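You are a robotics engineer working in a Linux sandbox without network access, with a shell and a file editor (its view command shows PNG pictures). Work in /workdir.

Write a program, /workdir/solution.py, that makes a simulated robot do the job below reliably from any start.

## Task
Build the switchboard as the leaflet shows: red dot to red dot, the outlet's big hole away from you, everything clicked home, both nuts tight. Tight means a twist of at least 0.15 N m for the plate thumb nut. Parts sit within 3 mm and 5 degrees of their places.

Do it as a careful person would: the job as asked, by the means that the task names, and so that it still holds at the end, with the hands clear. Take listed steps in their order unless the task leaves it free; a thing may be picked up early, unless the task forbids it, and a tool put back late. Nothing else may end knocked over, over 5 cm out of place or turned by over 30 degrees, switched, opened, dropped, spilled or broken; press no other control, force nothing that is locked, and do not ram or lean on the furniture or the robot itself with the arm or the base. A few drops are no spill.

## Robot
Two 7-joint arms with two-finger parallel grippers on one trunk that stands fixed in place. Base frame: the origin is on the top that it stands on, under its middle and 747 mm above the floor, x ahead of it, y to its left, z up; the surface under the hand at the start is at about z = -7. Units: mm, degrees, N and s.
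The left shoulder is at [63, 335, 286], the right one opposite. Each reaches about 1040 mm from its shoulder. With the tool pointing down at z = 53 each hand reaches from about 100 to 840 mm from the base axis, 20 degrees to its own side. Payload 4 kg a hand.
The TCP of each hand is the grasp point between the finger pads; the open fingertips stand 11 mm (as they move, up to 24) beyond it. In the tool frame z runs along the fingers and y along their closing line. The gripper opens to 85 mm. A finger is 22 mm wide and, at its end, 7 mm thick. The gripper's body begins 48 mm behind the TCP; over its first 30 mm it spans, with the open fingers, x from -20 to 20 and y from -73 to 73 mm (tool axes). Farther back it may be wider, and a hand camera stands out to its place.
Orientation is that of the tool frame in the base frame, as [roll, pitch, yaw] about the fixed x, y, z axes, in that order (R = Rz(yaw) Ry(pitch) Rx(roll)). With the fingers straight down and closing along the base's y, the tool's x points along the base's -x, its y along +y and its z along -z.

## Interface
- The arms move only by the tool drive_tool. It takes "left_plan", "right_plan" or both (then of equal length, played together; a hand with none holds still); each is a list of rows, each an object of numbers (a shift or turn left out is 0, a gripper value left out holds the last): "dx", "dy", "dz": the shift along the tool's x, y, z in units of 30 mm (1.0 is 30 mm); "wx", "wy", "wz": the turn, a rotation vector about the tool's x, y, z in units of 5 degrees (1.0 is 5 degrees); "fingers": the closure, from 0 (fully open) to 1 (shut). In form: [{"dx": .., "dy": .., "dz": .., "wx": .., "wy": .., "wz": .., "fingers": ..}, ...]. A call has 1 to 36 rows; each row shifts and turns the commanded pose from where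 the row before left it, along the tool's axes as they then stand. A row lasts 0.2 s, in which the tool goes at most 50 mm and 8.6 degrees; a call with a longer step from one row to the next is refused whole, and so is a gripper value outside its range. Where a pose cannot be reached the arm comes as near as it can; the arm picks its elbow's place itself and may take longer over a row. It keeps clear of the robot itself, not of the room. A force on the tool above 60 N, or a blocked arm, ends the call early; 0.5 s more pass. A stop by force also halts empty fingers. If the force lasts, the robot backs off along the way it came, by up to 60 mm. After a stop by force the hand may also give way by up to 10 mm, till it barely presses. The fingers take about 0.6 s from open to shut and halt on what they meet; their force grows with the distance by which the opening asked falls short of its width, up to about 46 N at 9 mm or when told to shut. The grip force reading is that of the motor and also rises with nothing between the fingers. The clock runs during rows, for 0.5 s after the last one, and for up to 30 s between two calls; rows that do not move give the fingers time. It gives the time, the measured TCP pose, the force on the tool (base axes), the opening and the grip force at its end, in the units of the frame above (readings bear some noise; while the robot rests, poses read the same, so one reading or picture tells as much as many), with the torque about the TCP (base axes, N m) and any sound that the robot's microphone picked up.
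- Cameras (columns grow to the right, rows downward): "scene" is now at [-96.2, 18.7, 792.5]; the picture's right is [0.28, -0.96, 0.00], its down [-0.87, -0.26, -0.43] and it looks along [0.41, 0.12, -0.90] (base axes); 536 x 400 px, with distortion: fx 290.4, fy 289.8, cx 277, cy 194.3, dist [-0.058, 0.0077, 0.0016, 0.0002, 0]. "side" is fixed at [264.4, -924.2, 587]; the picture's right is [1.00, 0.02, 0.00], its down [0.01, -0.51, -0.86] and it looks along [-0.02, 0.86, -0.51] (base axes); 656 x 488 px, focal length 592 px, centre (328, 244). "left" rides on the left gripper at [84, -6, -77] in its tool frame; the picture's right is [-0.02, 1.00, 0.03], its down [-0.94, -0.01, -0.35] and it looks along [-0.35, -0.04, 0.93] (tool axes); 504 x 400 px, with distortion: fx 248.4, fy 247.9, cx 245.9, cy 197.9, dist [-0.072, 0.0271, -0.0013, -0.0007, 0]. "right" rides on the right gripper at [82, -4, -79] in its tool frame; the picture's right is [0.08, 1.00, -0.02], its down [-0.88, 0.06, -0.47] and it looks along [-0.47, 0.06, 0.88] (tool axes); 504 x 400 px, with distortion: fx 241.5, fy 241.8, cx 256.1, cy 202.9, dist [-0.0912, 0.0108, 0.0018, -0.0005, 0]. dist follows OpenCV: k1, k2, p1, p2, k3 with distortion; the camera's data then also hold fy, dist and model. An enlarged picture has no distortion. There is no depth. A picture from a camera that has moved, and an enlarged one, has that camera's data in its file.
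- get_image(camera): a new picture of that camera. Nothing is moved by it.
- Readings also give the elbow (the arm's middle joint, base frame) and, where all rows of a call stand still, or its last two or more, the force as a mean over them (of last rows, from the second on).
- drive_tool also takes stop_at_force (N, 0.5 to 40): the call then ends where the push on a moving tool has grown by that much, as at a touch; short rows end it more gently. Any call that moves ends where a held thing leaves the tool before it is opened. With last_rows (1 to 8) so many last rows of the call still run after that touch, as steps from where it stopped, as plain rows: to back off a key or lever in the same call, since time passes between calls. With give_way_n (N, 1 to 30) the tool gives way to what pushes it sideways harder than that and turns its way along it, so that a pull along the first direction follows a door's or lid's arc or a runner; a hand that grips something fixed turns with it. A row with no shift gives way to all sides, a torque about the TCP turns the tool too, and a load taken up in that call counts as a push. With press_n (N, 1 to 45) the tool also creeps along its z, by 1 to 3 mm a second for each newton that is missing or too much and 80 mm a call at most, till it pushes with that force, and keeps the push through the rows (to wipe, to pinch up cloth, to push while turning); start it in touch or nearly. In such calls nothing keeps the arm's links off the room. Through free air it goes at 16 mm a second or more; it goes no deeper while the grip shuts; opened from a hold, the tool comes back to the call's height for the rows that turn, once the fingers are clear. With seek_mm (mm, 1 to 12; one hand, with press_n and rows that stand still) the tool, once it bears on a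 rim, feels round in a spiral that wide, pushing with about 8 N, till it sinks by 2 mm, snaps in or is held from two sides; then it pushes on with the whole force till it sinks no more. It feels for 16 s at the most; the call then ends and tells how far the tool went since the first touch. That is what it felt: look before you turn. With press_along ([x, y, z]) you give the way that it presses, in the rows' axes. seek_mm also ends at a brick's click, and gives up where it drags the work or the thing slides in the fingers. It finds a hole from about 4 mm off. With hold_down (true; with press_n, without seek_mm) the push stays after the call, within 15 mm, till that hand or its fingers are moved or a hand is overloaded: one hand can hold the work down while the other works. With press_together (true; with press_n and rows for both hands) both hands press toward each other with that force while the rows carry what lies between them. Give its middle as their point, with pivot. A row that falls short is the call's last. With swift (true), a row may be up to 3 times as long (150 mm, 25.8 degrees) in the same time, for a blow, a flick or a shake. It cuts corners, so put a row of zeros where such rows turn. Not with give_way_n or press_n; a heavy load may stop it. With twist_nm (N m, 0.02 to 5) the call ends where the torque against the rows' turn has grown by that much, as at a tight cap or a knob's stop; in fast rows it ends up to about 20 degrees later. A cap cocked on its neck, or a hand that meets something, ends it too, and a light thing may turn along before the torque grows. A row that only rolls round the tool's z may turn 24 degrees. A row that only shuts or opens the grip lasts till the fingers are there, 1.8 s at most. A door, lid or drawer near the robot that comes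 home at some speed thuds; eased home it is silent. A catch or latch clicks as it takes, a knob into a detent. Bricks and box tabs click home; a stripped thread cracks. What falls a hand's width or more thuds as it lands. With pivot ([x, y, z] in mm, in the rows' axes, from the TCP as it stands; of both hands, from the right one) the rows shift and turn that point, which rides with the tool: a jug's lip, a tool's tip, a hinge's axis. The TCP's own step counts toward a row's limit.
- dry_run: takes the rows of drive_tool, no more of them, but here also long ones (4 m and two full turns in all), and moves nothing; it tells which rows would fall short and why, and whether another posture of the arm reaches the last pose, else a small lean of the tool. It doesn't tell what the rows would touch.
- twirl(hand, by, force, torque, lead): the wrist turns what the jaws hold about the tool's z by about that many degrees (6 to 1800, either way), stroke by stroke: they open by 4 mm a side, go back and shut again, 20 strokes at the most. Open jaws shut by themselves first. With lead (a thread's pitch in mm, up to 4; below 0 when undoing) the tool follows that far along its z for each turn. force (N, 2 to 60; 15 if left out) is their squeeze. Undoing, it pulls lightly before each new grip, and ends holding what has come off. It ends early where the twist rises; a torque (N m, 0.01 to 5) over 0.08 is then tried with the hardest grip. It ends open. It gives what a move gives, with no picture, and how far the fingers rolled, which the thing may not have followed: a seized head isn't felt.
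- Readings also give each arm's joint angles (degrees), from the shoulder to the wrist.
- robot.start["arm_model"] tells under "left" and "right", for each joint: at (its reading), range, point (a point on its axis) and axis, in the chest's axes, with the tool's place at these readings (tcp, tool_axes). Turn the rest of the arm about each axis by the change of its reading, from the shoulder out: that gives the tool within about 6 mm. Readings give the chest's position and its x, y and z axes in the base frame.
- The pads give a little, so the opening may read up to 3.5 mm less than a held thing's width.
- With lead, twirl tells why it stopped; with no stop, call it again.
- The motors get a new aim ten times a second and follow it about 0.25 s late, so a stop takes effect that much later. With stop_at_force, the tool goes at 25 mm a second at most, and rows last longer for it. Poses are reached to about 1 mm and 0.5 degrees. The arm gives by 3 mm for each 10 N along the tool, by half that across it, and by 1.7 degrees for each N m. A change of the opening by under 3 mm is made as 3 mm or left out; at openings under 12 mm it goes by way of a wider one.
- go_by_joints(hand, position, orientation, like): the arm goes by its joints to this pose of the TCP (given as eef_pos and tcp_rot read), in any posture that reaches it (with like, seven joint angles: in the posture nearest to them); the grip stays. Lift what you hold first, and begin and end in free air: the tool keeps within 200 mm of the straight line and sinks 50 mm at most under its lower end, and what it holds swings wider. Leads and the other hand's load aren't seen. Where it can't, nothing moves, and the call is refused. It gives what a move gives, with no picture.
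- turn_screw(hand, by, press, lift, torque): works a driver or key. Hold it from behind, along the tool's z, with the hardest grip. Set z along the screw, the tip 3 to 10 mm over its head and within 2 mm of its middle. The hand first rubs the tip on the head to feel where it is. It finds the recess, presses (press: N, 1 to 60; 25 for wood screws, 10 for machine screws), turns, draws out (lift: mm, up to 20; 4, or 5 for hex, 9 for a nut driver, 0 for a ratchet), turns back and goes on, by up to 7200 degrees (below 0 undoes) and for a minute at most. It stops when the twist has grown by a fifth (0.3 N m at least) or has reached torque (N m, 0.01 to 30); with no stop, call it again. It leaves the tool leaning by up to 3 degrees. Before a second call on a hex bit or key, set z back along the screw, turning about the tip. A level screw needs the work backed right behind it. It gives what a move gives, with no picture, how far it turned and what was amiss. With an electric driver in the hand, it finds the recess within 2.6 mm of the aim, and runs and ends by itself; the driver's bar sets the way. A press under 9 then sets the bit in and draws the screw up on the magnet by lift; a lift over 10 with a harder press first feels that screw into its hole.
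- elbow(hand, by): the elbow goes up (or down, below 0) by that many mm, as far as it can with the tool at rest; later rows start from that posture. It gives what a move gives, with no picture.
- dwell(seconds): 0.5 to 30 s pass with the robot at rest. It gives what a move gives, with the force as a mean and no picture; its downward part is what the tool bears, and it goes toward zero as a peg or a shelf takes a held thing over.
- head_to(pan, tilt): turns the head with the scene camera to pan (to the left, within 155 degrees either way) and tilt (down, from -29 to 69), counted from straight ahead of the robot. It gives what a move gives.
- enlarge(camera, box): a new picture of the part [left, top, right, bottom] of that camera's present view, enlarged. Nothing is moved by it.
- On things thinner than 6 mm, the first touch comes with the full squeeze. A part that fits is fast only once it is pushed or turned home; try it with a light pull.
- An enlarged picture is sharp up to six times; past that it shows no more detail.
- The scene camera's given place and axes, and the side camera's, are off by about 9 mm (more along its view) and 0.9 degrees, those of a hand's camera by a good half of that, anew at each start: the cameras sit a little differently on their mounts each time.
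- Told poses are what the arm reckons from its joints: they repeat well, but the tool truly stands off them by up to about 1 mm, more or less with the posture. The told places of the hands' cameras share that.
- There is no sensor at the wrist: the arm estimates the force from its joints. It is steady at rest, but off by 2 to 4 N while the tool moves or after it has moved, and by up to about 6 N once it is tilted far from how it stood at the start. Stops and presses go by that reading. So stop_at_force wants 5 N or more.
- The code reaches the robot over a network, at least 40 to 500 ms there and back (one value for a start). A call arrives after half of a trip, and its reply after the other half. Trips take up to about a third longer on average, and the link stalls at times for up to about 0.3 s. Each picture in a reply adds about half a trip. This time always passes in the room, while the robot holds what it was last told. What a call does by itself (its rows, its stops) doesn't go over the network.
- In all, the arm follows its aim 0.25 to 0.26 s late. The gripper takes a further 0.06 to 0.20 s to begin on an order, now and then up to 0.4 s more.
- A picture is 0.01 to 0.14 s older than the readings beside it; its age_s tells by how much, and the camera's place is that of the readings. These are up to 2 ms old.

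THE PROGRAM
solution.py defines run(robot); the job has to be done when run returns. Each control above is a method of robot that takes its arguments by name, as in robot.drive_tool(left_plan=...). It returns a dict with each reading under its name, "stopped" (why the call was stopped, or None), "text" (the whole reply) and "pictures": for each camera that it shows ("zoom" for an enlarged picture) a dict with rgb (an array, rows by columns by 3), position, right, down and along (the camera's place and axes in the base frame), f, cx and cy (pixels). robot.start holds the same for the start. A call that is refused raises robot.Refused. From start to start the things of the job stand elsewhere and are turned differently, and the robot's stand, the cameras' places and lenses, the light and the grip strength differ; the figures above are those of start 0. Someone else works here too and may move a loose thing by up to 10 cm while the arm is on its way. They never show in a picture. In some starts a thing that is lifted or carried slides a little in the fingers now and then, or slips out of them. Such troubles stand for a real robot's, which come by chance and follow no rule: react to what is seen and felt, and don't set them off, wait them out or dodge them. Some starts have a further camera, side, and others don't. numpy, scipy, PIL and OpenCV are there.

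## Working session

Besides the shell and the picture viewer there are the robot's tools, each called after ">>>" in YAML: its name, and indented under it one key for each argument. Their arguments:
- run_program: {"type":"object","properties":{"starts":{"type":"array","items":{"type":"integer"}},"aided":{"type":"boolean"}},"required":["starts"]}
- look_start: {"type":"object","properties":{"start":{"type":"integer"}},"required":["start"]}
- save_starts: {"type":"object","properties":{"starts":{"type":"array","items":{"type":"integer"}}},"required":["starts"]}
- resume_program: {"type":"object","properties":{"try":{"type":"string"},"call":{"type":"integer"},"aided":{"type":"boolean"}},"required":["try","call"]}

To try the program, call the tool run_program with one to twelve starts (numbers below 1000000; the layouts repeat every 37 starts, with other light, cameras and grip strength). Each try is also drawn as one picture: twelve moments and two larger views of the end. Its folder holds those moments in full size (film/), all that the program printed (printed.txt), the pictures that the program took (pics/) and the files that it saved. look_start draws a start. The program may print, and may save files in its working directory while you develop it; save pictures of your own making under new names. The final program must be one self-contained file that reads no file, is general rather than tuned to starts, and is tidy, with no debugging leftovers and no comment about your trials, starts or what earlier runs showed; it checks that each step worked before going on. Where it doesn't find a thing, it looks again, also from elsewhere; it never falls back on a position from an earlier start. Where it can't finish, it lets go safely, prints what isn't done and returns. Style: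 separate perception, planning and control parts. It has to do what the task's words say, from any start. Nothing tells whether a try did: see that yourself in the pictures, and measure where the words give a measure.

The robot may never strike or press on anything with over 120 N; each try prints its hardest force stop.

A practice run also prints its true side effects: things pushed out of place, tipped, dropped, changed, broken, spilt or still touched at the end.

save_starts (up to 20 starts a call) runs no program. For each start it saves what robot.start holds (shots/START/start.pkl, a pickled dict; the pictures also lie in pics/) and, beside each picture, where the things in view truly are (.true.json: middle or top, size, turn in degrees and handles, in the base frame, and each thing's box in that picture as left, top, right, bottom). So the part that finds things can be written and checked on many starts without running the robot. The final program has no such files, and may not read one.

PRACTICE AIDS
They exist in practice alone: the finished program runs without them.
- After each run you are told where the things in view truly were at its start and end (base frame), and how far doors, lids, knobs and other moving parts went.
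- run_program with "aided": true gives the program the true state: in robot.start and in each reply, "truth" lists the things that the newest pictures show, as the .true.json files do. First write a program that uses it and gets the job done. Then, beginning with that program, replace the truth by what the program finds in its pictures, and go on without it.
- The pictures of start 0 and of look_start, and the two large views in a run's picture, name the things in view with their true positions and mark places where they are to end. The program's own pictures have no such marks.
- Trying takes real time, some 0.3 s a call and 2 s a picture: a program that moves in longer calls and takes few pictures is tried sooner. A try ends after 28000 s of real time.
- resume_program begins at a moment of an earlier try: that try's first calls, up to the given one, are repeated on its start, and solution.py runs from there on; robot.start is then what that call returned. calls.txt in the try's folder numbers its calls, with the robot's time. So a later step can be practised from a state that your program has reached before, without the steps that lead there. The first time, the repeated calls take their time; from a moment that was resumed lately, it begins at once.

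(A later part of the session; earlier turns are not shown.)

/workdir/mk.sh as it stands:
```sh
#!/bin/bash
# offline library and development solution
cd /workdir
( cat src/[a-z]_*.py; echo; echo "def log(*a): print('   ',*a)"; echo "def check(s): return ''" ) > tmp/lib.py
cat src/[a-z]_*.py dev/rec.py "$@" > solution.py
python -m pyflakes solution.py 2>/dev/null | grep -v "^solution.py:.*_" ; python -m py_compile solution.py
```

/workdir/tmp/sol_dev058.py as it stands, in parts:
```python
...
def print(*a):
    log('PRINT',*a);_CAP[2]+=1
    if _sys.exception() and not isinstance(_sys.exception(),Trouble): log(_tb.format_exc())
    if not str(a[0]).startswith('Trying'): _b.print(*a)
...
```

```bash
cd /workdir && python - <<'E'
for r in ('082_start1127','082_start1133'):
    C=[l.split() for l in open(f'runs/{r}/calls.txt')]
    T=[float(c[1]) for c in C]
    for i in range(1,len(C)-4):
        if C[i][3]=='drive_tool' and T[i]-T[i-1]>7.6 and C[i-1][3]=='dry_run':
            print(r,C[i][0],round(T[i]-T[i-1],1),[(C[j][3],round(T[j]-T[j-1],1)) for j in range(i+1,i+5)])
for r in ('082_start1124','082_start1136'):
    C=[l.split() for l in open(f'runs/{r}/calls.txt')]
    T=[float(c[1]) for c in C]
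    print(r,[(c[0],round(T[i]-T[i-1])) for i,c in enumerate(C) if c[3]=='twirl'])
E
grep -h "^ *twirl\| twirl " runs/079_start71/out.txt | cut -c1-260 | head -14; cat dev/mkresume.py
```

```text
082_start1127 56 7.9 [('drive_tool', 1.6), ('go_by_joints', 3.1), ('enlarge', 0.1), ('dry_run', 0.2)]
082_start1127 61 8.0 [('go_by_joints', 2.4), ('enlarge', 0.2), ('dry_run', 0.2), ('drive_tool', 7.9)]
082_start1127 65 7.9 [('drive_tool', 2.8), ('elbow', 2.4), ('enlarge', 0.2), ('dry_run', 0.2)]
082_start1127 98 7.9 [('drive_tool', 4.6), ('elbow', 2.0), ('go_by_joints', 3.4), ('dry_run', 0.2)]
082_start1127 103 7.8 [('drive_tool', 2.6), ('go_by_joints', 3.2), ('enlarge', 0.2), ('dry_run', 0.1)]
082_start1127 111 7.8 [('drive_tool', 1.8), ('enlarge', 0.2), ('dry_run', 0.2), ('drive_tool', 7.6)]
082_start1127 151 7.9 [('drive_tool', 2.9), ('elbow', 2.2), ('go_by_joints', 3.5), ('dry_run', 0.1)]
082_start1127 240 7.9 [('elbow', 1.8), ('go_by_joints', 3.5), ('dry_run', 0.1), ('drive_tool', 4.0)]
082_start1127 303 7.8 [('drive_tool', 7.5), ('elbow', 2.6), ('enlarge', 0.1), ('dry_run', 1.6)]
082_start1127 308 7.9 [('drive_tool', 3.6), ('go_by_joints', 3.1), ('enlarge', 0.1), ('dry_run', 0.5)]
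082_start1127 318 7.9 [('drive_tool', 0.8), ('elbow', 2.6), ('enlarge', 0.1), ('dry_run', 0.4)]
082_start1127 326 7.9 [('drive_tool', 2.4), ('go_by_joints', 4.4), ('drive_tool', 2.1), ('enlarge', 0.1)]
082_start1127 456 7.8 [('drive_tool', 1.9), ('go_by_joints', 2.8), ('dry_run', 0.1), ('drive_tool', 7.1)]
082_start1127 512 7.9 [('drive_tool', 2.2), ('go_by_joints', 3.1), ('dry_run', 0.2), ('drive_tool', 3.5)]
082_start1127 525 7.9 [('elbow', 1.9), ('drive_tool', 1.0), ('drive_tool', 3.5), ('drive_tool', 1.4)]
082_start1127 580 7.8 [('drive_tool', 3.0), ('go_by_joints', 2.5), ('drive_tool', 1.0), ('enlarge', 0.2)]
082_start1127 597 7.9 [('drive_tool', 2.0), ('go_by_joints', 3.3), ('dry_run', 0.2), ('drive_tool', 7.8)]
082_start1127 601 7.8 [('drive_tool', 1.5), ('elbow', 2.6), ('drive_tool', 1.1), ('enlarge', 0.1)]
082_start1127 620 7.8 [('drive_tool', 5.5), ('elbow', 2.2), ('go_by_joints', 3.5), ('dry_run', 0.2)]
082_start1127 625 7.8 [('drive_tool', 2.7), ('elbow', 2.5), ('drive_tool', 1.0), ('enlarge', 0.2)]
082_start1127 648 7.8 [('drive_tool', 1.8), ('go_by_joints', 4.1), ('dry_run', 0.2), ('drive_tool', 5.0)]
082_start1127 720 7.8 [('drive_tool', 1.9), ('go_by_joints', 3.6), ('dry_run', 0.2), ('drive_tool', 7.9)]
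082_start1127 724 7.9 [('drive_tool', 1.9), ('elbow', 2.5), ('drive_tool', 1.0), ('enlarge', 0.1)]
082_start1127 744 7.8 [('drive_tool', 3.6), ('elbow', 1.9), ('go_by_joints', 3.6), ('dry_run', 0.1)]
082_start1127 749 8.6 [('drive_tool', 2.2), ('elbow', 2.1), ('drive_tool', 1.0), ('enlarge', 0.2)]
082_start1127 821 7.8 [('drive_tool', 4.2), ('drive_tool', 1.1), ('elbow', 5.4), ('dry_run', 0.2)]
082_start1127 850 7.8 [('drive_tool', 7.2), ('elbow', 2.5), ('go_by_joints', 3.5), ('dry_run', 0.2)]
082_start1127 1006 7.8 [('drive_tool', 1.7), ('elbow', 2.6), ('drive_tool', 1.4), ('enlarge', 0.2)]
082_start1127 1067 7.8 [('go_by_joints', 4.4), ('dry_run', 0.1), ('drive_tool', 5.2), ('enlarge', 0.2)]
082_start1127 1205 8.6 [('drive_tool', 3.0), ('go_by_joints', 3.2), ('dry_run', 0.1), ('drive_tool', 4.7)]
082_start1133 89 7.8 [('drive_tool', 1.8), ('go_by_joints', 2.8), ('enlarge', 0.1), ('dry_run', 0.2)]
082_start1133 218 7.8 [('drive_tool', 7.7), ('go_by_joints', 2.6), ('enlarge', 0.0), ('dry_run', 1.7)]
082_start1133 223 7.8 [('drive_tool', 8.0), ('enlarge', 0.1), ('dry_run', 0.3), ('drive_tool', 2.8)]
082_start1133 265 7.8 [('drive_tool', 0.8), ('drive_tool', 1.2), ('enlarge', 0.1), ('drive_tool', 1.5)]
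082_start1133 315 7.8 [('drive_tool', 1.0), ('drive_tool', 3.7), ('drive_tool', 1.4), ('drive_tool', 1.6)]
082_start1133 375 8.0 [('drive_tool', 3.0), ('elbow', 2.2), ('drive_tool', 1.2), ('enlarge', 0.1)]
082_start1133 564 7.9 [('drive_tool', 3.0), ('elbow', 1.8), ('go_by_joints', 3.4), ('dry_run', 8.0)]
082_start1133 569 7.8 [('drive_tool', 9.4), ('elbow', 2.0), ('drive_tool', 1.0), ('enlarge', 0.1)]
082_start1133 582 7.8 [('drive_tool', 7.9), ('drive_tool', 1.6), ('elbow', 1.1), ('dry_run', 0.2)]
082_start1133 592 7.9 [('drive_tool', 2.8), ('dry_run', 0.2), ('drive_tool', 1.7), ('drive_tool', 1.1)]
082_start1133 608 7.8 [('drive_tool', 2.1), ('elbow', 2.0), ('go_by_joints', 3.5), ('dry_run', 0.2)]
082_start1133 632 7.8 [('drive_tool', 3.4), ('elbow', 1.8), ('go_by_joints', 3.3), ('dry_run', 0.2)]
082_start1133 660 8.0 [('drive_tool', 3.2), ('elbow', 2.2), ('drive_tool', 1.0), ('enlarge', 0.1)]
082_start1133 678 8.0 [('drive_tool', 2.3), ('dry_run', 0.2), ('drive_tool', 8.6), ('drive_tool', 3.8)]
082_start1133 681 8.6 [('drive_tool', 3.8), ('elbow', 4.0), ('drive_tool', 1.7), ('enlarge', 0.1)]
082_start1133 707 7.8 [('drive_tool', 0.8), ('elbow', 2.0), ('enlarge', 0.1), ('enlarge', 0.2)]
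082_start1133 742 7.8 [('drive_tool', 1.8), ('drive_tool', 1.3), ('enlarge', 0.1), ('drive_tool', 1.5)]
082_start1133 772 7.8 [('drive_tool', 1.0), ('elbow', 3.4), ('enlarge', 0.1), ('enlarge', 0.2)]
082_start1133 786 7.8 [('drive_tool', 3.0), ('elbow', 1.8), ('go_by_joints', 3.3), ('dry_run', 0.2)]
082_start1133 969 7.8 [('enlarge', 0.1), ('enlarge', 0.2), ('drive_tool', 2.0), ('drive_tool', 1.0)]
082_start1124 [('968', 63), ('970', 70), ('973', 63), ('974', 11), ('976', 11), ('1012', 61), ('1014', 45), ('1042', 70), ('1044', 23), ('1045', 12), ('1047', 11)]
082_start1136 [('870', 62), ('872', 70), ('874', 34), ('875', 11), ('877', 11), ('911', 2), ('995', 62), ('997', 70), ('999', 26), ('1000', 12), ('1002', 11)]
[1883 c988] twirl True 900.0 None [ 0.6 -0.  -3.1] [  0.2  -0.5 179.4] 32.8
[1955 c990] twirl True 900.0 None [ 0.5 -0.1 -3.4] [  0.6  -0.  179.2] 32.8
[1982 c992] twirl True 144.0 the twist at the wrist rose to the torque asked for [ 0.3  0.2 -0.5] [  -0.3   -0.3 -106.5] 32.8
[2007 c997] twirl True 0.0 the twist at the wrist rose to the torque asked for [-0.7 -0.3  0.1] [   0.2    0.2 -115.4] 32.8
[2166 c1049] twirl True 900.0 None [ 0.  -0.5 -2.2] [  -1.5   -0.1 -179.5] 34.4
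[2228 c1052] twirl True 790.0 None [-0.3 -0.9 -2.4] [  0.1   0.3 110.1] 33.6
[2265 c1054] twirl True 258.0 the twist at the wrist rose to the torque asked for [-0.4 -0.5 -0.9] [   0.4   -0.3 -108.5] 32.8
[2289 c1057] twirl True 1.0 the twist at the wrist rose to the torque asked for [ 0.3 -0.4 -0.6] [  -0.1   -0.1 -117.1] 32.8
"""mkresume.py RUN CALL [extra.py]: solution.py that goes on from a saved state"""
import sys,pickle,base64,zlib,subprocess,numpy as np
run,call=sys.argv[1],int(sys.argv[2]);d=f'/workdir/runs/{run}/'
S=pickle.load(open(d+f's{call:04d}.pkl','rb'));S['start']=pickle.load(open(d+'start.pkl','rb'));S['maps']=dict(np.load(d+'maps.npz'));import os;S['wall']=np.load(d+'wall.npy') if os.path.exists(d+'wall.npy') else np.array([[1,0,0,850],[0,1,0,0],[0,0,1,0],[0,0,0,1.]])
open('/workdir/tmp/resume.py','w').write('_BLOB='+repr(base64.b64encode(zlib.compress(pickle.dumps(S))))+'''
import base64 as _b64, zlib as _z, types as _ty
def _restore(robot):
    S=_pickle.loads(_z.decompress(_b64.b64decode(_BLOB)))
    _pickle.dump(S['start'],open('start.pkl','wb'))
    for k,v in S['start'].items(): robot.start.setdefault(k,v)
    robot.start.update(robot.dwell(seconds=0.5));_N[0]=S['call']+1
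    crew=Crew(Link(robot),S['wall']);sc=crew.scene=Scene.__new__(Scene);sc.level=S['level'];sc.kinds=make_kinds(S['scale'])
    vars(sc).update(S['maps']);sc.parts=[Part(sc.kinds[n],p,f) for n,p,f in S['parts']];sc.lost=[Part(sc.kinds[n],p,f) for n,p,f in S['lost']];sc.box=sc.parts[0];sc.false_places=[]
    for a in crew.arms:
        d=S['arms'][a.name];a.calibration.mount,a.calibration.zeros=d['mount'],d['zeros'];a.palette=_ty.SimpleNamespace(**d['palette']);a.aim=d['aim']
    crew.working=next((a for a in crew.arms if a.name==S['working']),None)
    lookout=Lookout(crew,_ty.SimpleNamespace(wall=S['wall'],level=S['level'],bare=np.zeros(Plan.SHAPE,bool)));return crew,lookout,Fitter(crew,lookout),STEPS[sum(p.fitted for p in sc.parts)-1:]
def _go(robot):
    crew,lookout,fitter,to_do=_restore(robot)
    for step in to_do[:_COUNT]:
        if not do_step(fitter,step): break
_COUNT=2
def run(robot):
    try: _go(robot)
    except SystemExit: print('DEV CAP')
    except Exception: log(_tb.format_exc());raise
''')
subprocess.run(['./mk.sh','tmp/resume.py',*sys.argv[3:]])
```

```bash
cd /workdir && python - <<'E'
import cv2, glob, numpy as np
ims=[]
for d,n in (('runs/082_start1136',36),('runs/082_start1124',18)):
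    fs = sorted(glob.glob(d+'/pics/*_zoom.png'),key=lambda f:int(f.split('/')[-1].split('_')[0]))
    for f in fs[-n:]:
        im=cv2.resize(cv2.imread(f),(212,168),interpolation=cv2.INTER_AREA); cv2.putText(im,f.split('/')[-1].split('_')[0],(3,14),0,0.5,(0,255,255),1); ims.append(im)
cv2.imwrite('tmp/m.png',np.vstack([np.hstack(ims[i:i+9]) for i in range(0,len(ims),9)]))
E
cat > solution.py <<'E'
def run(robot):
    print(robot.start["text"][:1100])
    raise SystemExit("probe only")
E
cp solution.py tmp/probe.py
```

```text
(no output)
```

View /workdir/tmp/m.png

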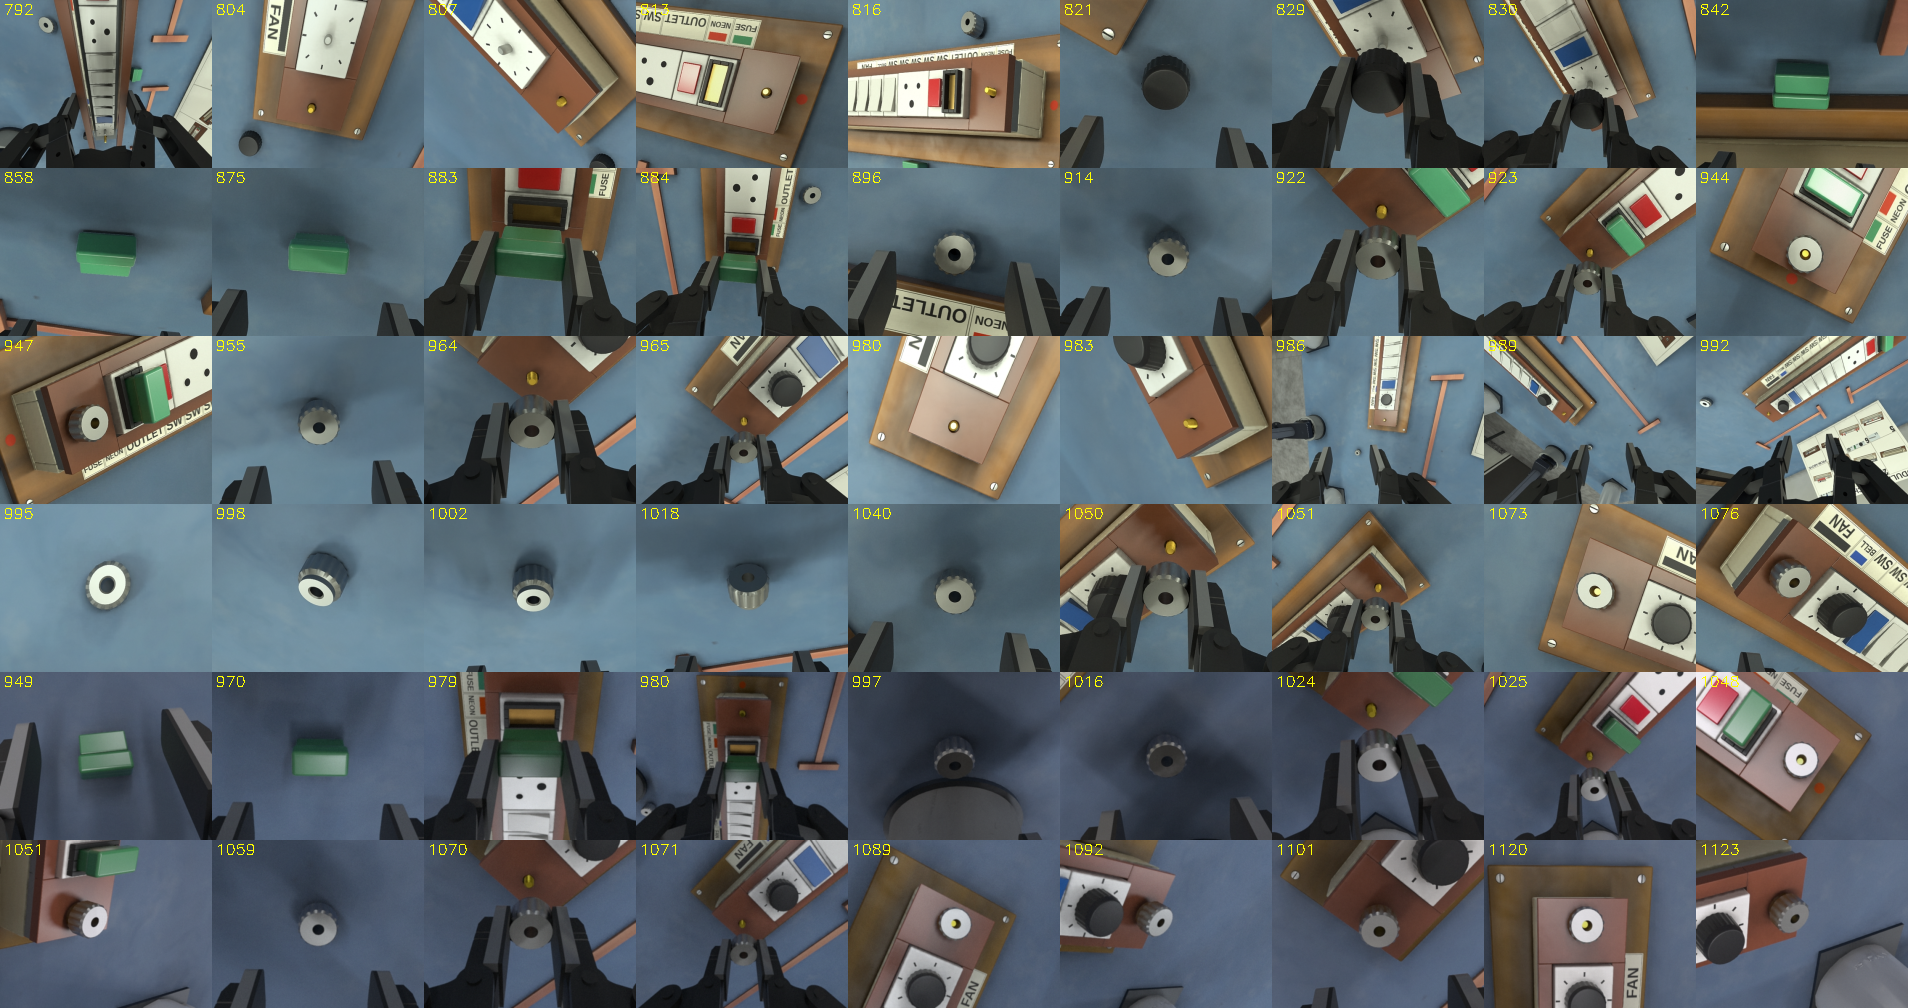

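>>> resume_program:
  try: "082_start1136"
  call: 911

```text
start 1136: the program crashed; ended at 1902 s after 0 calls; force stops 0; side effects: none; picture: runs/084_start1136/film.png
truly, at the start (base frame, mm): module grid middle [503.0, 395.0, 7.0], turned -88.0 degrees; face plate middle [459.0, -28.0, 7.0], turned -97.0 degrees; fuse module middle [95.0, -204.0, 5.0], turned -56.0 degrees; indicator module middle [270.0, -307.0, 5.0], turned -115.0 degrees; outlet module middle [353.0, 460.0, 8.0], turned -22.0 degrees; switch module middle [177.0, 533.0, 5.0], turned 87.0 degrees; switch module middle [196.0, 448.0, 5.0], turned -169.0 degrees; switch module middle [357.0, 542.0, 5.0], turned -167.0 degrees; switch module middle [307.0, 635.0, 5.0], turned -67.0 degrees; switch module middle [236.0, -153.0, 5.0], turned -124.0 degrees; bell push module middle [305.0, 717.0, 5.0], turned -163.0 degrees; fan regulator module middle [324.0, -184.0, 14.0], turned 166.0 degrees; fuse carrier middle [412.0, 173.0, 0.0], turned -10.0 degrees; regulator cap middle [238.0, -41.0, 1.0], turned -178.0 degrees; plate thumb nut middle [395.0, -332.0, 1.0], turned -98.0 degrees; plate thumb nut middle [257.0, 291.0, 1.0], turned -174.0 degrees
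truly, at the end (base frame, mm): 
time: 1902.3
left_eef_pos: [60.2, 709.9, 329.7]
left_tcp_rot: [-179.8, 0.1, -179.9]
left_ft_force: [0.1, -2.2, -0.6]
left_mean force: [0.17, -2.16, -0.55]
left_moment: [0.41, -0.04, 0.08]
left_width: 43.6
left_finger_force: 0.1
left_joint angles: [-85.8, 9.8, 5.3, 91.4, -1.0, 79.0, -88.8]
left_elbow: [59.8, 402.0, 700.1]
right_eef_pos: [312.8, 22.7, 95.5]
right_tcp_rot: [179.9, 0.0, 128.1]
right_ft_force: [2.2, 1.1, -0.2]
right_mean force: [2.16, 1.09, -0.27]
right_moment: [-0.08, 0.26, 0.01]
right_width: 0.0
right_finger_force: 35.3
right_joint angles: [28.4, 39.2, -39.1, 105.1, 32.8, 47.5, 43.9]
right_elbow: [294.1, -210.9, 614.8]
chest position: [0.2, -0.1, 285.9]
chest axes: [[1.0, 0.0, 0.0], [0.0, 1.0, 0.0], [0.0, 0.0, 1.0]]
head pan, tilt: [0.1, 64.0]
fingers rolled: 0.0
strokes: 0
stopped: the jaws are shut, and hold nothing
probe only
```

>>> resume_program:
  try: "082_start1124"
  call: 1014

```text
start 1124: the program crashed; ended at 2214 s after 0 calls; force stops 0; side effects: none; picture: runs/085_start1124/film.png
truly, at the start (base frame, mm): module grid middle [456.0, 214.0, 1.0], turned 90.0 degrees; face plate middle [403.0, -176.0, 7.0], turned 84.0 degrees; fuse module middle [25.0, -443.0, 8.0], turned -37.0 degrees; indicator module middle [276.0, -422.0, 8.0], turned 27.0 degrees; outlet module middle [21.0, 170.0, 12.0], turned -48.0 degrees; switch module middle [249.0, 226.0, 8.0], turned 64.0 degrees; switch module middle [106.0, 25.0, 8.0], turned -16.0 degrees; switch module middle [215.0, -289.0, 8.0], turned 138.0 degrees; switch module middle [166.0, 372.0, 8.0], turned -109.0 degrees; bell push module middle [404.0, 461.0, 8.0], turned 47.0 degrees; fan regulator module middle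 [1.0, -188.0, 17.0], turned 60.0 degrees; fuse carrier middle [209.0, -440.0, 4.0], turned -79.0 degrees; regulator cap middle [131.0, 258.0, 5.0], turned -73.0 degrees; plate thumb nut middle [48.0, -63.0, 5.0], turned 160.0 degrees; plate thumb nut middle [248.0, -529.0, 5.0], turned -151.0 degrees; leaflet middle [625.0, 14.0, 121.0], turned -84.0 degrees
truly, at the end (base frame, mm): module grid middle [235.0, -20.0, 47.0], turned -91.0 degrees; face plate middle [235.0, -21.0, 55.0], turned 89.0 degrees; fuse module middle [238.0, 110.0, 53.0], turned -91.0 degrees; indicator module middle [237.0, 86.0, 52.0], turned -91.0 degrees; outlet module middle [236.0, 51.0, 50.0], turned -91.0 degrees; switch module middle [236.0, 15.0, 53.0], turned -91.0 degrees; switch module middle [235.0, -32.0, 53.0], turned -91.0 degrees; switch module middle [236.0, -9.0, 53.0], turned -91.0 degrees; switch module middle [234.0, -80.0, 53.0], turned -91.0 degrees; switch module middle [235.0, -56.0, 53.0], turned -91.0 degrees; bell push module middle [234.0, -104.0, 53.0], turned -91.0 degrees; fan regulator module middle [233.0, -139.0, 56.0], turned 89.0 degrees; fuse carrier middle [238.0, 110.0, 77.0], turned -91.0 degrees; regulator cap middle [233.0, -139.0, 74.0], turned -9.0 degrees; plate thumb nut middle [237.0, 150.0, 67.0], turned -148.0 degrees; plate thumb nut middle [232.0, -190.0, 70.0], turned 111.0 degrees
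time: 2214.3
left_eef_pos: [59.8, 710.0, 330.1]
left_tcp_rot: [-179.7, 0.3, 180.0]
left_ft_force: [-1.7, 1.0, 0.5]
left_moment: [-0.19, -0.33, -0.11]
left_width: 42.9
left_finger_force: 0.1
left_joint angles: [-87.7, 9.9, 3.3, 91.2, -0.9, 79.2, -88.9]
left_elbow: [58.1, 402.8, 699.9]
right_eef_pos: [233.4, -190.2, 94.3]
right_tcp_rot: [179.7, 0.2, 149.4]
right_ft_force: [-0.9, 0.7, 0.8]
right_moment: [0.19, -0.06, -0.11]
right_width: 31.6
right_finger_force: 0.2
right_joint angles: [85.2, 84.8, 129.3, 145.2, -53.9, 106.6, -143.3]
right_elbow: [110.9, 87.0, 318.9]
chest position: [0.0, 0.1, 286.1]
chest axes: [[1.0, 0.0, 0.0], [0.0, 1.0, 0.0], [0.0, 0.0, 1.0]]
head pan, tilt: [0.0, 64.0]
stops so far: 1
stopped: the arm was blocked (arm near the robot's body); the commanded pose is now the measured one
fingers rolled: 540.0
strokes: 4
probe only
```

```bash
cd /workdir && cp tmp/final_081.py solution.py && export OMP_NUM_THREADS=1 && python - <<'E'
import glob
for r in sorted(glob.glob('runs/08[12]_*')+glob.glob('runs/077_*')):
    C=[l.split() for l in open(f'{r}/calls.txt')]
    T=[float(c[1]) for c in C];out=[]
    for i,c in enumerate(C):
        if c[3]=='twirl' and not any(x[3]=='twirl' for x in C[i+1:i+7]):
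            e=[round(T[j]-T[j-1],1) for j in range(i+1,min(i+5,len(C))) if C[j][3]=='elbow'];out.append(e[:1])
    print(r[5:],out,end=' | ')
E
echo; cat dev/rec.py | head -70
```

```text
077_start127 [[], [2.1]] | 077_start171 [[], []] | 077_start183 [[], []] | 077_start200 [[2.2], []] | 077_start301 [[], []] | 077_start402 [[2.0], [2.4]] | 077_start503 [[], [2.4]] | 077_start604 [[], [2.3]] | 077_start705 [[], []] | 077_start71 [] | 077_start73 [[], [2.1]] | 077_start806 [[], []] | 081_start108 [[], []] | 081_start1110 [[], []] | 081_start1111 [[], []] | 081_start1113 [[2.1], [2.4]] | 081_start1114 [[], []] | 081_start1116 [[], []] | 081_start1117 [[], []] | 081_start1118 [[2.6], []] | 081_start1119 [[], []] | 081_start1120 [[], []] | 081_start1121 [[], []] | 081_start220 [[], []] | 082_start1123 [[], []] | 082_start1124 [[], [2.0], []] | 082_start1127 [[], []] | 082_start1128 [] | 082_start1129 [[2.6], []] | 082_start1130 [[3.0], []] | 082_start1131 [[], []] | 082_start1133 [[], []] | 082_start1134 [[1.5], [2.5]] | 082_start1135 [[], [1.4]] | 082_start1136 [[], [], [2.6]] | 082_start1140 [[], []] | 


# ---- development only: log and record views
import sys as _sys, pickle as _pickle, time as _time, builtins as _b, resource as _res, traceback as _tb
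_out=open('out.txt','w',buffering=1); np.set_printoptions(suppress=True,precision=1,linewidth=200)
_LINK=[None];_VIEWS=open('views.pkl','wb');_N=[0];_TRUTH=[[]];_CREW=[None]
_NAME={'fuse module':'fuse','indicator module':'indicator','outlet module':'outlet','switch module':'switch','bell push module':'bell push','fan regulator module':'regulator','fuse carrier':'carrier','regulator cap':'cap','plate thumb nut':'nut','module grid':'grid','face plate':'plate'}
_CAP=[4500,7,0]
_acc=Fitter.accept
def _ac(self,part,step): _acc(self,part,step);_CAP[2]=0;log('ACCEPT',step.name)
Fitter.accept=_ac
def log(*a):
    t=_LINK[0].reading['time'] if _LINK[0] else 0
    _b.print(f'[{t:.0f} c{_N[0]}]',*a,file=_out)
def print(*a):
    log('PRINT',*a);_CAP[2]+=1
    if _sys.exception() and not isinstance(_sys.exception(),Trouble): log(_tb.format_exc())
    if not str(a[0]).startswith('Trying'): _b.print(*a)
def check(s):
    m=apply(s.pose,s.kind.middle)
    if not _TRUTH[0]: return ''
    t=min(_TRUTH[0],key=lambda t:norm(m-t['centre']));n=_NAME.get(t['name'],t['name'])
    return f"T{'' if n==s.kind.name else ' WRONG '+n} {m-t['centre']} tilt {t.get('tilt')}" if norm(m-t['centre'])<25 else 'T none'
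_call=Link.call
def _c(self,control,**k):
    _LINK[0]=self;_N[0]+=1
    if self.reading['time']>_CAP[0] or _CAP[2]>_CAP[1]: raise SystemExit('dev cap')
    try: r=_call(self,control,**k)
    except Trouble as e: log(' REFUSED',str(e)[:200]);raise
    self.last=r
    if r.get('truth') is not None and r.get('pictures'):
        t=r['truth'];_TRUTH[0]=t['things'] if isinstance(t,dict) else t
    if control not in('enlarge','get_image','dry_run'):
        ex=[x[:230] for x in r['text'].split('\n') if x and not x.startswith(('left_','right_','chest','head pan','time','left j','right j','truth','stops so far'))]
        if ex: log('  ..',*ex)
    return r
Link.call=_c
_photo=Arm.photograph
def _p(self,*a,**k):
    v=_photo(self,*a,**k);v.id=_N[0];r=self.link.last
    cv2.imwrite(f'v{v.id:04d}.png',v.rgb[...,::-1],[cv2.IMWRITE_PNG_COMPRESSION,1])
    f=_sys._getframe(1);tag=[]
    while f and len(tag)<8: tag.append(f.f_code.co_name);f=f.f_back
    sc=_CREW[0].scene if _CREW[0] else None
    _pickle.dump(dict(id=v.id,arm=self.name,tag=tag,pic={k:x for k,x in r['pictures']['zoom'].items() if k!='rgb'},tool=self.pose,width=self.width,joints=self.joints,pose=v.pose,args=a,truth=r.get('truth'),time=self.link.reading['time'],
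      load=self.load and (self.load.kind.name,self.load.within),scale=sc and sc.box.kind.scale,level=sc and sc.level,parts=sc and [(p.kind.name,p.pose,p.fitted) for p in sc.parts],palette=self.palette and vars(self.palette)),_VIEWS);_VIEWS.flush()
    return v
Arm.photograph=_p
_move=Arm.move
def _m(self,*a,**k):
    try: _move(self,*a,**k)
    finally: log(' mv',self.name,_sys._getframe(1).f_code.co_name,len(a),self.pose[:3,3],'err',self.pose[:3,3]-a[-1][:3,3],'%.2f'%gap(self.pose,a[-1])[1],self.joints.astype(int))
Arm.move=_m
_tp=Arm.take_posture
def _t(self,p):
    _tp(self,p);log(' posture',self.name,self.joints.astype(int),'err',self.pose[:3,3]-p[:3,3])
Arm.take_posture=_t
_cf=Arm.can_follow
def _f(self,poses):
    r=_cf(self,poses)
    if not r: log(' NOFOLLOW',self.name,len(poses),poses[-1][:3,3],str(self.link.last.get(f'{self.name} hand would fall short'))[:200])
    return r
Arm.can_follow=_f
_ci=Crew.__init__
def _i(self,link,wall): _ci(self,link,wall);_CREW[0]=self;np.save('wall.npy',wall);log('WALL',heading(wall[:3,0]),norm(wall[:3,3]),[a.parking for a in self.arms])
Crew.__init__=_i
def _state(name):
    c=_CREW[0];sc=c.scene
    _pickle.dump(dict(call=_N[0],scale=sc.box.kind.scale,level=sc.level,parts=[(p.kind.name,p.pose,p.fitted) for p in sc.parts],lost=[(p.kind.name,p.pose,p.fitted) for p in sc.lost],working=c.working and c.working.name,
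      arms={a.name:dict(mount=a.calibration.mount,zeros=a.calibration.zeros,palette=vars(a.palette),aim=a.aim,joints=a.joints,lens=a.lens.pose) for a in c.arms}),open(name,'wb'))
```

```bash
cd /workdir && ls src && cat src/q_look.py && cat src/s_job.py
```

```text
a_head.py
b_solid.py
c_view.py
d_calib.py
e_fit.py
f_survey.py
g_recognise.py
h_scene.py
k_kin.py
l_room.py
n_plan.py
p_arm.py
q_look.py
r_handle.py
s_job.py


class Crew:
    """Both arms. One works at a time, while the other waits out at its own side."""

    def __init__(self, link, wall):
        self.link = link
        self.arms = [Arm(link, name, wall) for name in HANDS]
        self.scene = None
        self.working = None

    def unfold(self):
        """Brings the arms from any posture to where they wait."""
        for arm in self.arms:
            arm.move(shift(z=max(400 - arm.aim[2, 3], 0)) @ arm.aim)
            arm.set_fingers(85)
        for arm in sorted(self.arms, key=lambda arm: arm.side * arm.aim[1, 3]):
            bearing = min(20, arm.parking - 15)
            arm.take_posture(sweep_pose(arm, bearing, 400))
            arm.swing(bearing, arm.parking)

    def engage(self, arm):
        """Makes room for an arm, or for none."""
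        if self.working not in (arm, None):
            self.park(self.working)
        self.working = arm
        return arm

    def park(self, arm):
        goal, room = sweep_pose(arm, arm.parking), Room(self.scene)
        if not arm.travel(goal, room) and not any(arm.travel(sweep_pose(arm, bearing), room) and arm.travel(goal, room)
                                                  for bearing in (0, -45, 45)):
            arm.take_posture(shift(z=max(330 - arm.aim[2, 3], 0)) @ arm.aim)
            arm.take_posture(goal)

    def by_ease(self, point):
        """The arms, first the one that gets to a point more easily."""
        def cost(arm):
            distance = norm((point - arm.model.shoulder)[:2])
            return max(distance - 480, 0) + 0.5 * max(250 - distance, 0) + 70 * (arm is not self.working)

        return sorted(self.arms, key=cost)


def look_over(link):
    """A rough plan of the table from the head's camera, for which no arm has to move."""
    views = []
    for pan in (30, -30, 0):
        link.call("head_to", pan=pan, tilt=64)
        views.append(View(link.call("get_image", camera="scene")["pictures"]["scene"]))
    palette = Palette(views)
    for view in views:
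        view.palette = palette
        view.cover(np.eye(4), TRUNK + SHOULDERS)
    return Plan(views, -5.0)


class Lookout:
    """Moves the hands' cameras about to find and measure things."""

    def __init__(self, crew, overview):
        self.crew, self.overview = crew, overview
        self.offsets = itertools.cycle((11, 5, -5))

    @property
    def scene(self):
        return self.crew.scene

    def sweep(self, arm, offset=0):
        """Wide views from an arc about the arm's column."""
        self.crew.engage(None)
        views, bearing, widest = [], arm.parking, min(115 + offset, widest_bearing(arm))
        for stop in np.linspace(widest, offset - 60, 5 + max(widest, 0) // 27):
            arm.swing(bearing, stop)
            views.append(arm.photograph())
            bearing = stop
        self.crew.working = arm
        if not arm.palette:
            arm.swing(bearing, arm.parking)
            self.crew.working, arm.palette = None, Palette(views)
            for view in views:
                view.palette = arm.palette
                view.cover(np.eye(4), TRUNK + SHOULDERS)
        return views

    def visit(self, arm, room, poses, target, span):
        """A view of the target from the first of these poses that the arm gets to."""
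        for pose in poses[:40:4]:
            if self.crew.engage(arm).travel(pose, room):
                return arm.photograph(target, span)
        raise NoView(f"the {arm.name} hand finds no view of the place")

    def look_at(self, target, span, earlier):
        """A view of span mm about a target, from another direction than the earlier ones."""
        room = Room(self.scene)
        for arm in self.crew.by_ease(target):
            poses = Viewpoints(arm, room, target, (max(200, 0.7 * span), 340)).unlike(earlier, target)
            with contextlib.suppress(NoView):
                return self.visit(arm, room, poses, target, span)
        raise NoView("no hand finds a view of the place")

    def look_round(self, target, span, count, earlier=()):
        """So many views of a target from different directions, with the earlier ones."""
        views = list(earlier)
        while len(views) < count:
            views.append(self.look_at(target, span, views))
        return views

    def look_at_ends(self, pose, x, z, span):
        """Two views of each end of a long thing."""
        ends = apply(pose, [(-x, 0, 0), (x, 0, 0)]) + z * UP
        side = self.crew.working.side if self.crew.working else 1
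        return [view for end in sorted(ends, key=lambda end: -side * end[1]) for view in self.look_round(end, span, 2)]

    def survey(self):
        """Finds the table, the box and the kit, and calibrates the cameras on the way."""
        sweeps = [self.sweep(arm) for arm in self.crew.arms]
        views = sum(sweeps, [])
        self.crew.scene = rough_scene(Plan(views, self.overview.level, self.overview))
        label_height = self.calibrate()
        for arm, sweep in zip(self.crew.arms, sweeps):
            arm.calibration.correct(sweep)
        plan = Plan(views, label_height - BOARD_HEIGHT, self.overview)
        self.crew.scene = rough_scene(plan)
        pose, scale = self.find_box()
        plan.level = pose[2, 3] - (BOX_HEIGHT + BOARD_HEIGHT) * scale
        self.crew.scene = Scene(plan, make_kinds(scale), pose)
        self.find_long_parts(plan, plan.open_top)
        self.find_small_parts(views)
        if self.scene.missing(long=False) or self.scene.missing(long=True):
            self.search_table()

    def calibrate(self):
        """Finds how the arms and their cameras truly sit from the lettering on the board, and gives its height."""
        arms, room = self.crew.arms, Room(self.scene)
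        label = min((self.scene.box.pose @ shift(place * PITCH, LETTERING_Y, -BOX_HEIGHT) for place in (-3, 3.8)),
                    key=lambda pose: abs(pose[1, 3]))
        target, views = label[:3, 3], [[] for _ in arms]
        for count in (12, 17, 24):
            for arm, own in zip(arms, views):
                choice = Viewpoints(arm, room, target + 3 * UP, (150, 350), 32)
                while len(own) < count:
                    own.append(self.visit(arm, room, choice.most_varied(own) if own else choice.unlike(own, target),
                                          target, 150))
            calibrations, height, error = calibrate([arm.model for arm in arms], views, label)
            log('calib', *((c.mount[:3, 3], turn_of(c.mount), (c.zeros * 100).astype(int)) for c in calibrations), round(height, 2), round(error, 2))
            if error < 0.6:
                for arm, calibration in zip(arms, calibrations):
                    arm.calibration = calibration
                return height
        raise Trouble("the cameras couldn't be calibrated")

    def find_box(self):
        """The box's pose and the kit's scale."""
        views = []
        for x in (165, 150, 180):
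            views += self.look_at_ends(self.scene.box.pose, x, 26, 170)
            support, pose, scale = measure_box(views, self.scene.box.pose)
            log('box', pose[:3, 3], round(heading(pose[:3, 0]), 2), round(scale, 4), round(support, 2))
            if support > 0.88 - len(views) / 50:
                return pose, scale
        raise Trouble("the box wasn't found")

    def find_long_parts(self, plan, ground):
        guesses = []
        for kind in self.scene.missing(long=True):
            pose = plan.locate(kind, ground, self.scene.parts + guesses)
            guesses.append(Part(kind, shift(z=self.scene.level + 6) @ pose))
        self.scene.furnish(plan, guesses)
        for guess in guesses:
            with contextlib.suppress(NoView):
                if not self.inspect_long(guess):
                    self.search_long(guess, self.look_round(guess.middle + 15 * UP, 420, 3))
        self.scene.furnish(plan)

    def find_small_parts(self, views, near=None):
        """Inspects what the views show of missing small parts, the clearest places first, from side to side."""
        places = self.scene.odd_places(views) if self.scene.missing(long=False) else []
        places = [place for place in places if near is None or norm(place - near) < 220]
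        patience = len(self.scene.false_places) + 6
        while places and self.scene.missing(long=False) and len(self.scene.false_places) < patience:
            wanted = -sum(self.scene.surplus(kind.name) for kind in self.scene.missing(long=False))
            side = self.crew.working.side if self.crew.working else 1
            batch = sorted(places[:wanted], key=lambda place: -side * place[1])
            self.scene.false_places += [place for place in batch if not self.inspect_small(place)]
            del places[:wanted]

    def inspect_long(self, guess):
        """Looks closely at the ends of a long part, and tells whether it was found there."""
        views = self.scene.dress(self.look_at_ends(guess.pose, 140 * guess.kind.scale, 12, 130))
        return self.scene.note(measure_long_part(views, guess))

    def search_long(self, part, views):
        """Inspects the place near a long part's last one where wide views seem to show it."""
        self.inspect_long(Part(part.kind, find_long_part(self.scene.dress(views), part, self.scene.heights())))

    def inspect_small(self, place):
        """Looks closely at a place, and tells whether a small part was found there."""
        kinds, wanted = self.scene.small_kinds, self.scene.missing(long=False)
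        try:
            views = self.scene.dress(self.look_round(place + 12 * UP, 85, 2))
            sighting = recognise(views, kinds, wanted, place)
            if not sighting.sure and sighting.match > 0.1 and sighting.support > 0.2:
                views = self.scene.dress(self.look_round(place + 12 * UP, 100, 3, views))
                sighting = recognise(views, kinds, wanted, place, anyhow=True)
        except NoView:
            return False
        return self.scene.note(sighting)

    def search_near(self, part):
        """Looks for a lost part about the place where it last was."""
        target = part.middle
        target[2] = Plan.at(self.scene.supports(), target) + 15
        if not part.kind.long:
            views = self.scene.dress(self.look_round(target, 110, 2))
            sighting = follow_down(views, part, np.clip(part.middle[2] - target[2] + 15, 0, 60), (3, 3, 4, 5, 5, 5))
            if sighting.support > 0.8 and sighting.match > 0.05 and self.scene.note(sighting):
                return
        views = self.look_round(target, 420, 3)
        self.scene.forget_moved(views)
        if part.kind.long:
            self.search_long(part, views)
        self.find_small_parts(views, target)

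    def search_table(self):
        """Looks over the whole table again, from other places than before, also on the box and behind the post."""
        offset = next(self.offsets)
        views = [view for arm in self.crew.arms for view in self.sweep(arm, offset)]
        self.scene.forget_moved(views)
        self.scene.parts = [part for part in self.scene.parts if part.fitted or self.scene.surplus(part.kind.name) <= 0]
        if self.scene.missing(long=True):
            self.find_long_parts(Plan(views, self.scene.level, self.overview), self.scene.top & ~self.scene.tall)
        for kind in self.scene.missing(long=True):
            self.search_near(Part(kind, self.scene.box.pose))
        self.find_small_parts(views)
        nook = np.array([FOOT_END, 0, self.scene.level + 15])
        if self.scene.missing(long=False) and Plan.at(self.scene.top, nook):
            with contextlib.suppress(NoView):
                self.find_small_parts(self.look_round(nook, 380, 3), nook)

    def find(self, name):
        """The loose parts of a kind. What is lost is first looked for nearby, then everywhere."""
        while self.scene.lost:
            part = self.scene.lost.pop()
            if self.scene.surplus(part.kind.name) < 0:
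                self.search_near(part)
        if not self.scene.loose(name):
            self.search_table()
        if not self.scene.loose(name):
            self.scene.reconsider(name)
        if not self.scene.loose(name):
            raise Trouble(f"the {name} is nowhere to be seen")
        return self.scene.loose(name)

    def measure(self, part, base):
        """A sighting of a part from close by, about where it is thought to be on a base, which is measured too."""
        if part.kind.long:
            views = self.look_at_ends(part.pose, 150 * part.kind.scale, 26, 130)
        else:
            views = self.look_round(part.middle + 15 * UP, 100, 2)
        self.scene.align(views, base)
        if part.kind.name in DOT_X:
            part.pose = red_dot_first(views, part)
        slack = (2, 2, 3, 4, 1, 0.5) if part.kind.long else (2, 2, 3, 4, 4, 3)
        return follow(self.scene.dress(views, part), part, slack, part.pose)

    def measure_modules(self, parts):
        """Sightings of some neighbouring modules in the grid, which is measured too."""
        views = self.look_round(np.mean([part.middle for part in parts], axis=0) + 15 * UP, 125, 3)
        self.scene.align(views, "grid")
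        return [follow(self.scene.dress(views, part), part, (1, 1, 5, 6, 3, 1), part.pose) for part in parts]


# =============================================================================
# The job
# =============================================================================

def do_step(fitter, step):
    """Fits a step's part, trying anew after each trouble, and tells whether that worked."""
    seat, troubles = fitter.scene.seat(step), 0
    for _ in range(24):
        try:
            parts = sorted(fitter.lookout.find(step.name),
                           key=lambda part: (turns_to_go(part.pose), gap(part.pose, seat)[0]))
            if fitter.advance(parts[troubles // 4 % len(parts)], step, troubles):
                return True
        except SETBACKS as trouble:
            print(f"Trying again: {trouble}.")
            troubles += 1
            with contextlib.suppress(*SETBACKS):
                fitter.recover(step)
    return False


def go_over_modules(fitter):
    """Sees that all modules are still home, and presses in again any that isn't."""
    with contextlib.suppress(NoView):
        for step in fitter.risen_modules():
            if not do_step(fitter, step):
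                raise Trouble(f"the {step.name} has come loose")


def run(robot):
    link, to_do = Link(robot), list(STEPS)
    try:
        overview = look_over(link)
        crew = Crew(link, overview.wall)
        lookout = Lookout(crew, overview)
        crew.unfold()
        lookout.survey()
        fitter = Fitter(crew, lookout)
        while to_do and do_step(fitter, to_do[0]):
            if to_do.pop(0).name == ROW[-1][0]:
                go_over_modules(fitter)
        crew.engage(None)
    except SETBACKS as trouble:
        print(f"Stopped: {trouble}.")
    print("Not done: " + ", ".join(step.name for step in to_do) if to_do else "The switchboard is built.")
```

```bash
cd /workdir && cat final.sh mk.sh dev/sub.py && cmp solution.py tmp/final_081.py && wc -l src/*
```

```text
#!/bin/bash
# the finished program: src without its log lines
cd /workdir
cat src/[a-z]_*.py | grep -v "^ *log(" > ${1:-solution.py}
python -m py_compile ${1:-solution.py}
#!/bin/bash
# offline library and development solution
cd /workdir
( cat src/[a-z]_*.py; echo; echo "def log(*a): print('   ',*a)"; echo "def check(s): return ''" ) > tmp/lib.py
cat src/[a-z]_*.py dev/rec.py "$@" > solution.py
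python -m pyflakes solution.py 2>/dev/null | grep -v "^solution.py:.*_" ; python -m py_compile solution.py
def sub(path,a,b):
    path='/workdir/src/'+path+'.py' if '/' not in path else path
    s=open(path).read();assert s.count(a)==1,(path,s.count(a),a);open(path,'w').write(s.replace(a,b))
def between(path,a,b,new):
    """replace from marker a up to (not including) marker b (None: the end)"""
    path='/workdir/src/'+path+'.py' if '/' not in path else path
    s=open(path).read();assert s.count(a)==1,(path,s.count(a),a);i=s.index(a);j=len(s) if b is None else s.index(b,i+len(a))
    open(path,'w').write(s[:i]+new+s[j:])
   121 src/a_head.py
   245 src/b_solid.py
   132 src/c_view.py
    85 src/d_calib.py
   137 src/e_fit.py
   191 src/f_survey.py
   326 src/g_recognise.py
   152 src/h_scene.py
    93 src/k_kin.py
   188 src/l_room.py
   306 src/n_plan.py
   227 src/p_arm.py
   271 src/q_look.py
   334 src/r_handle.py
    47 src/s_job.py
  2855 total
```

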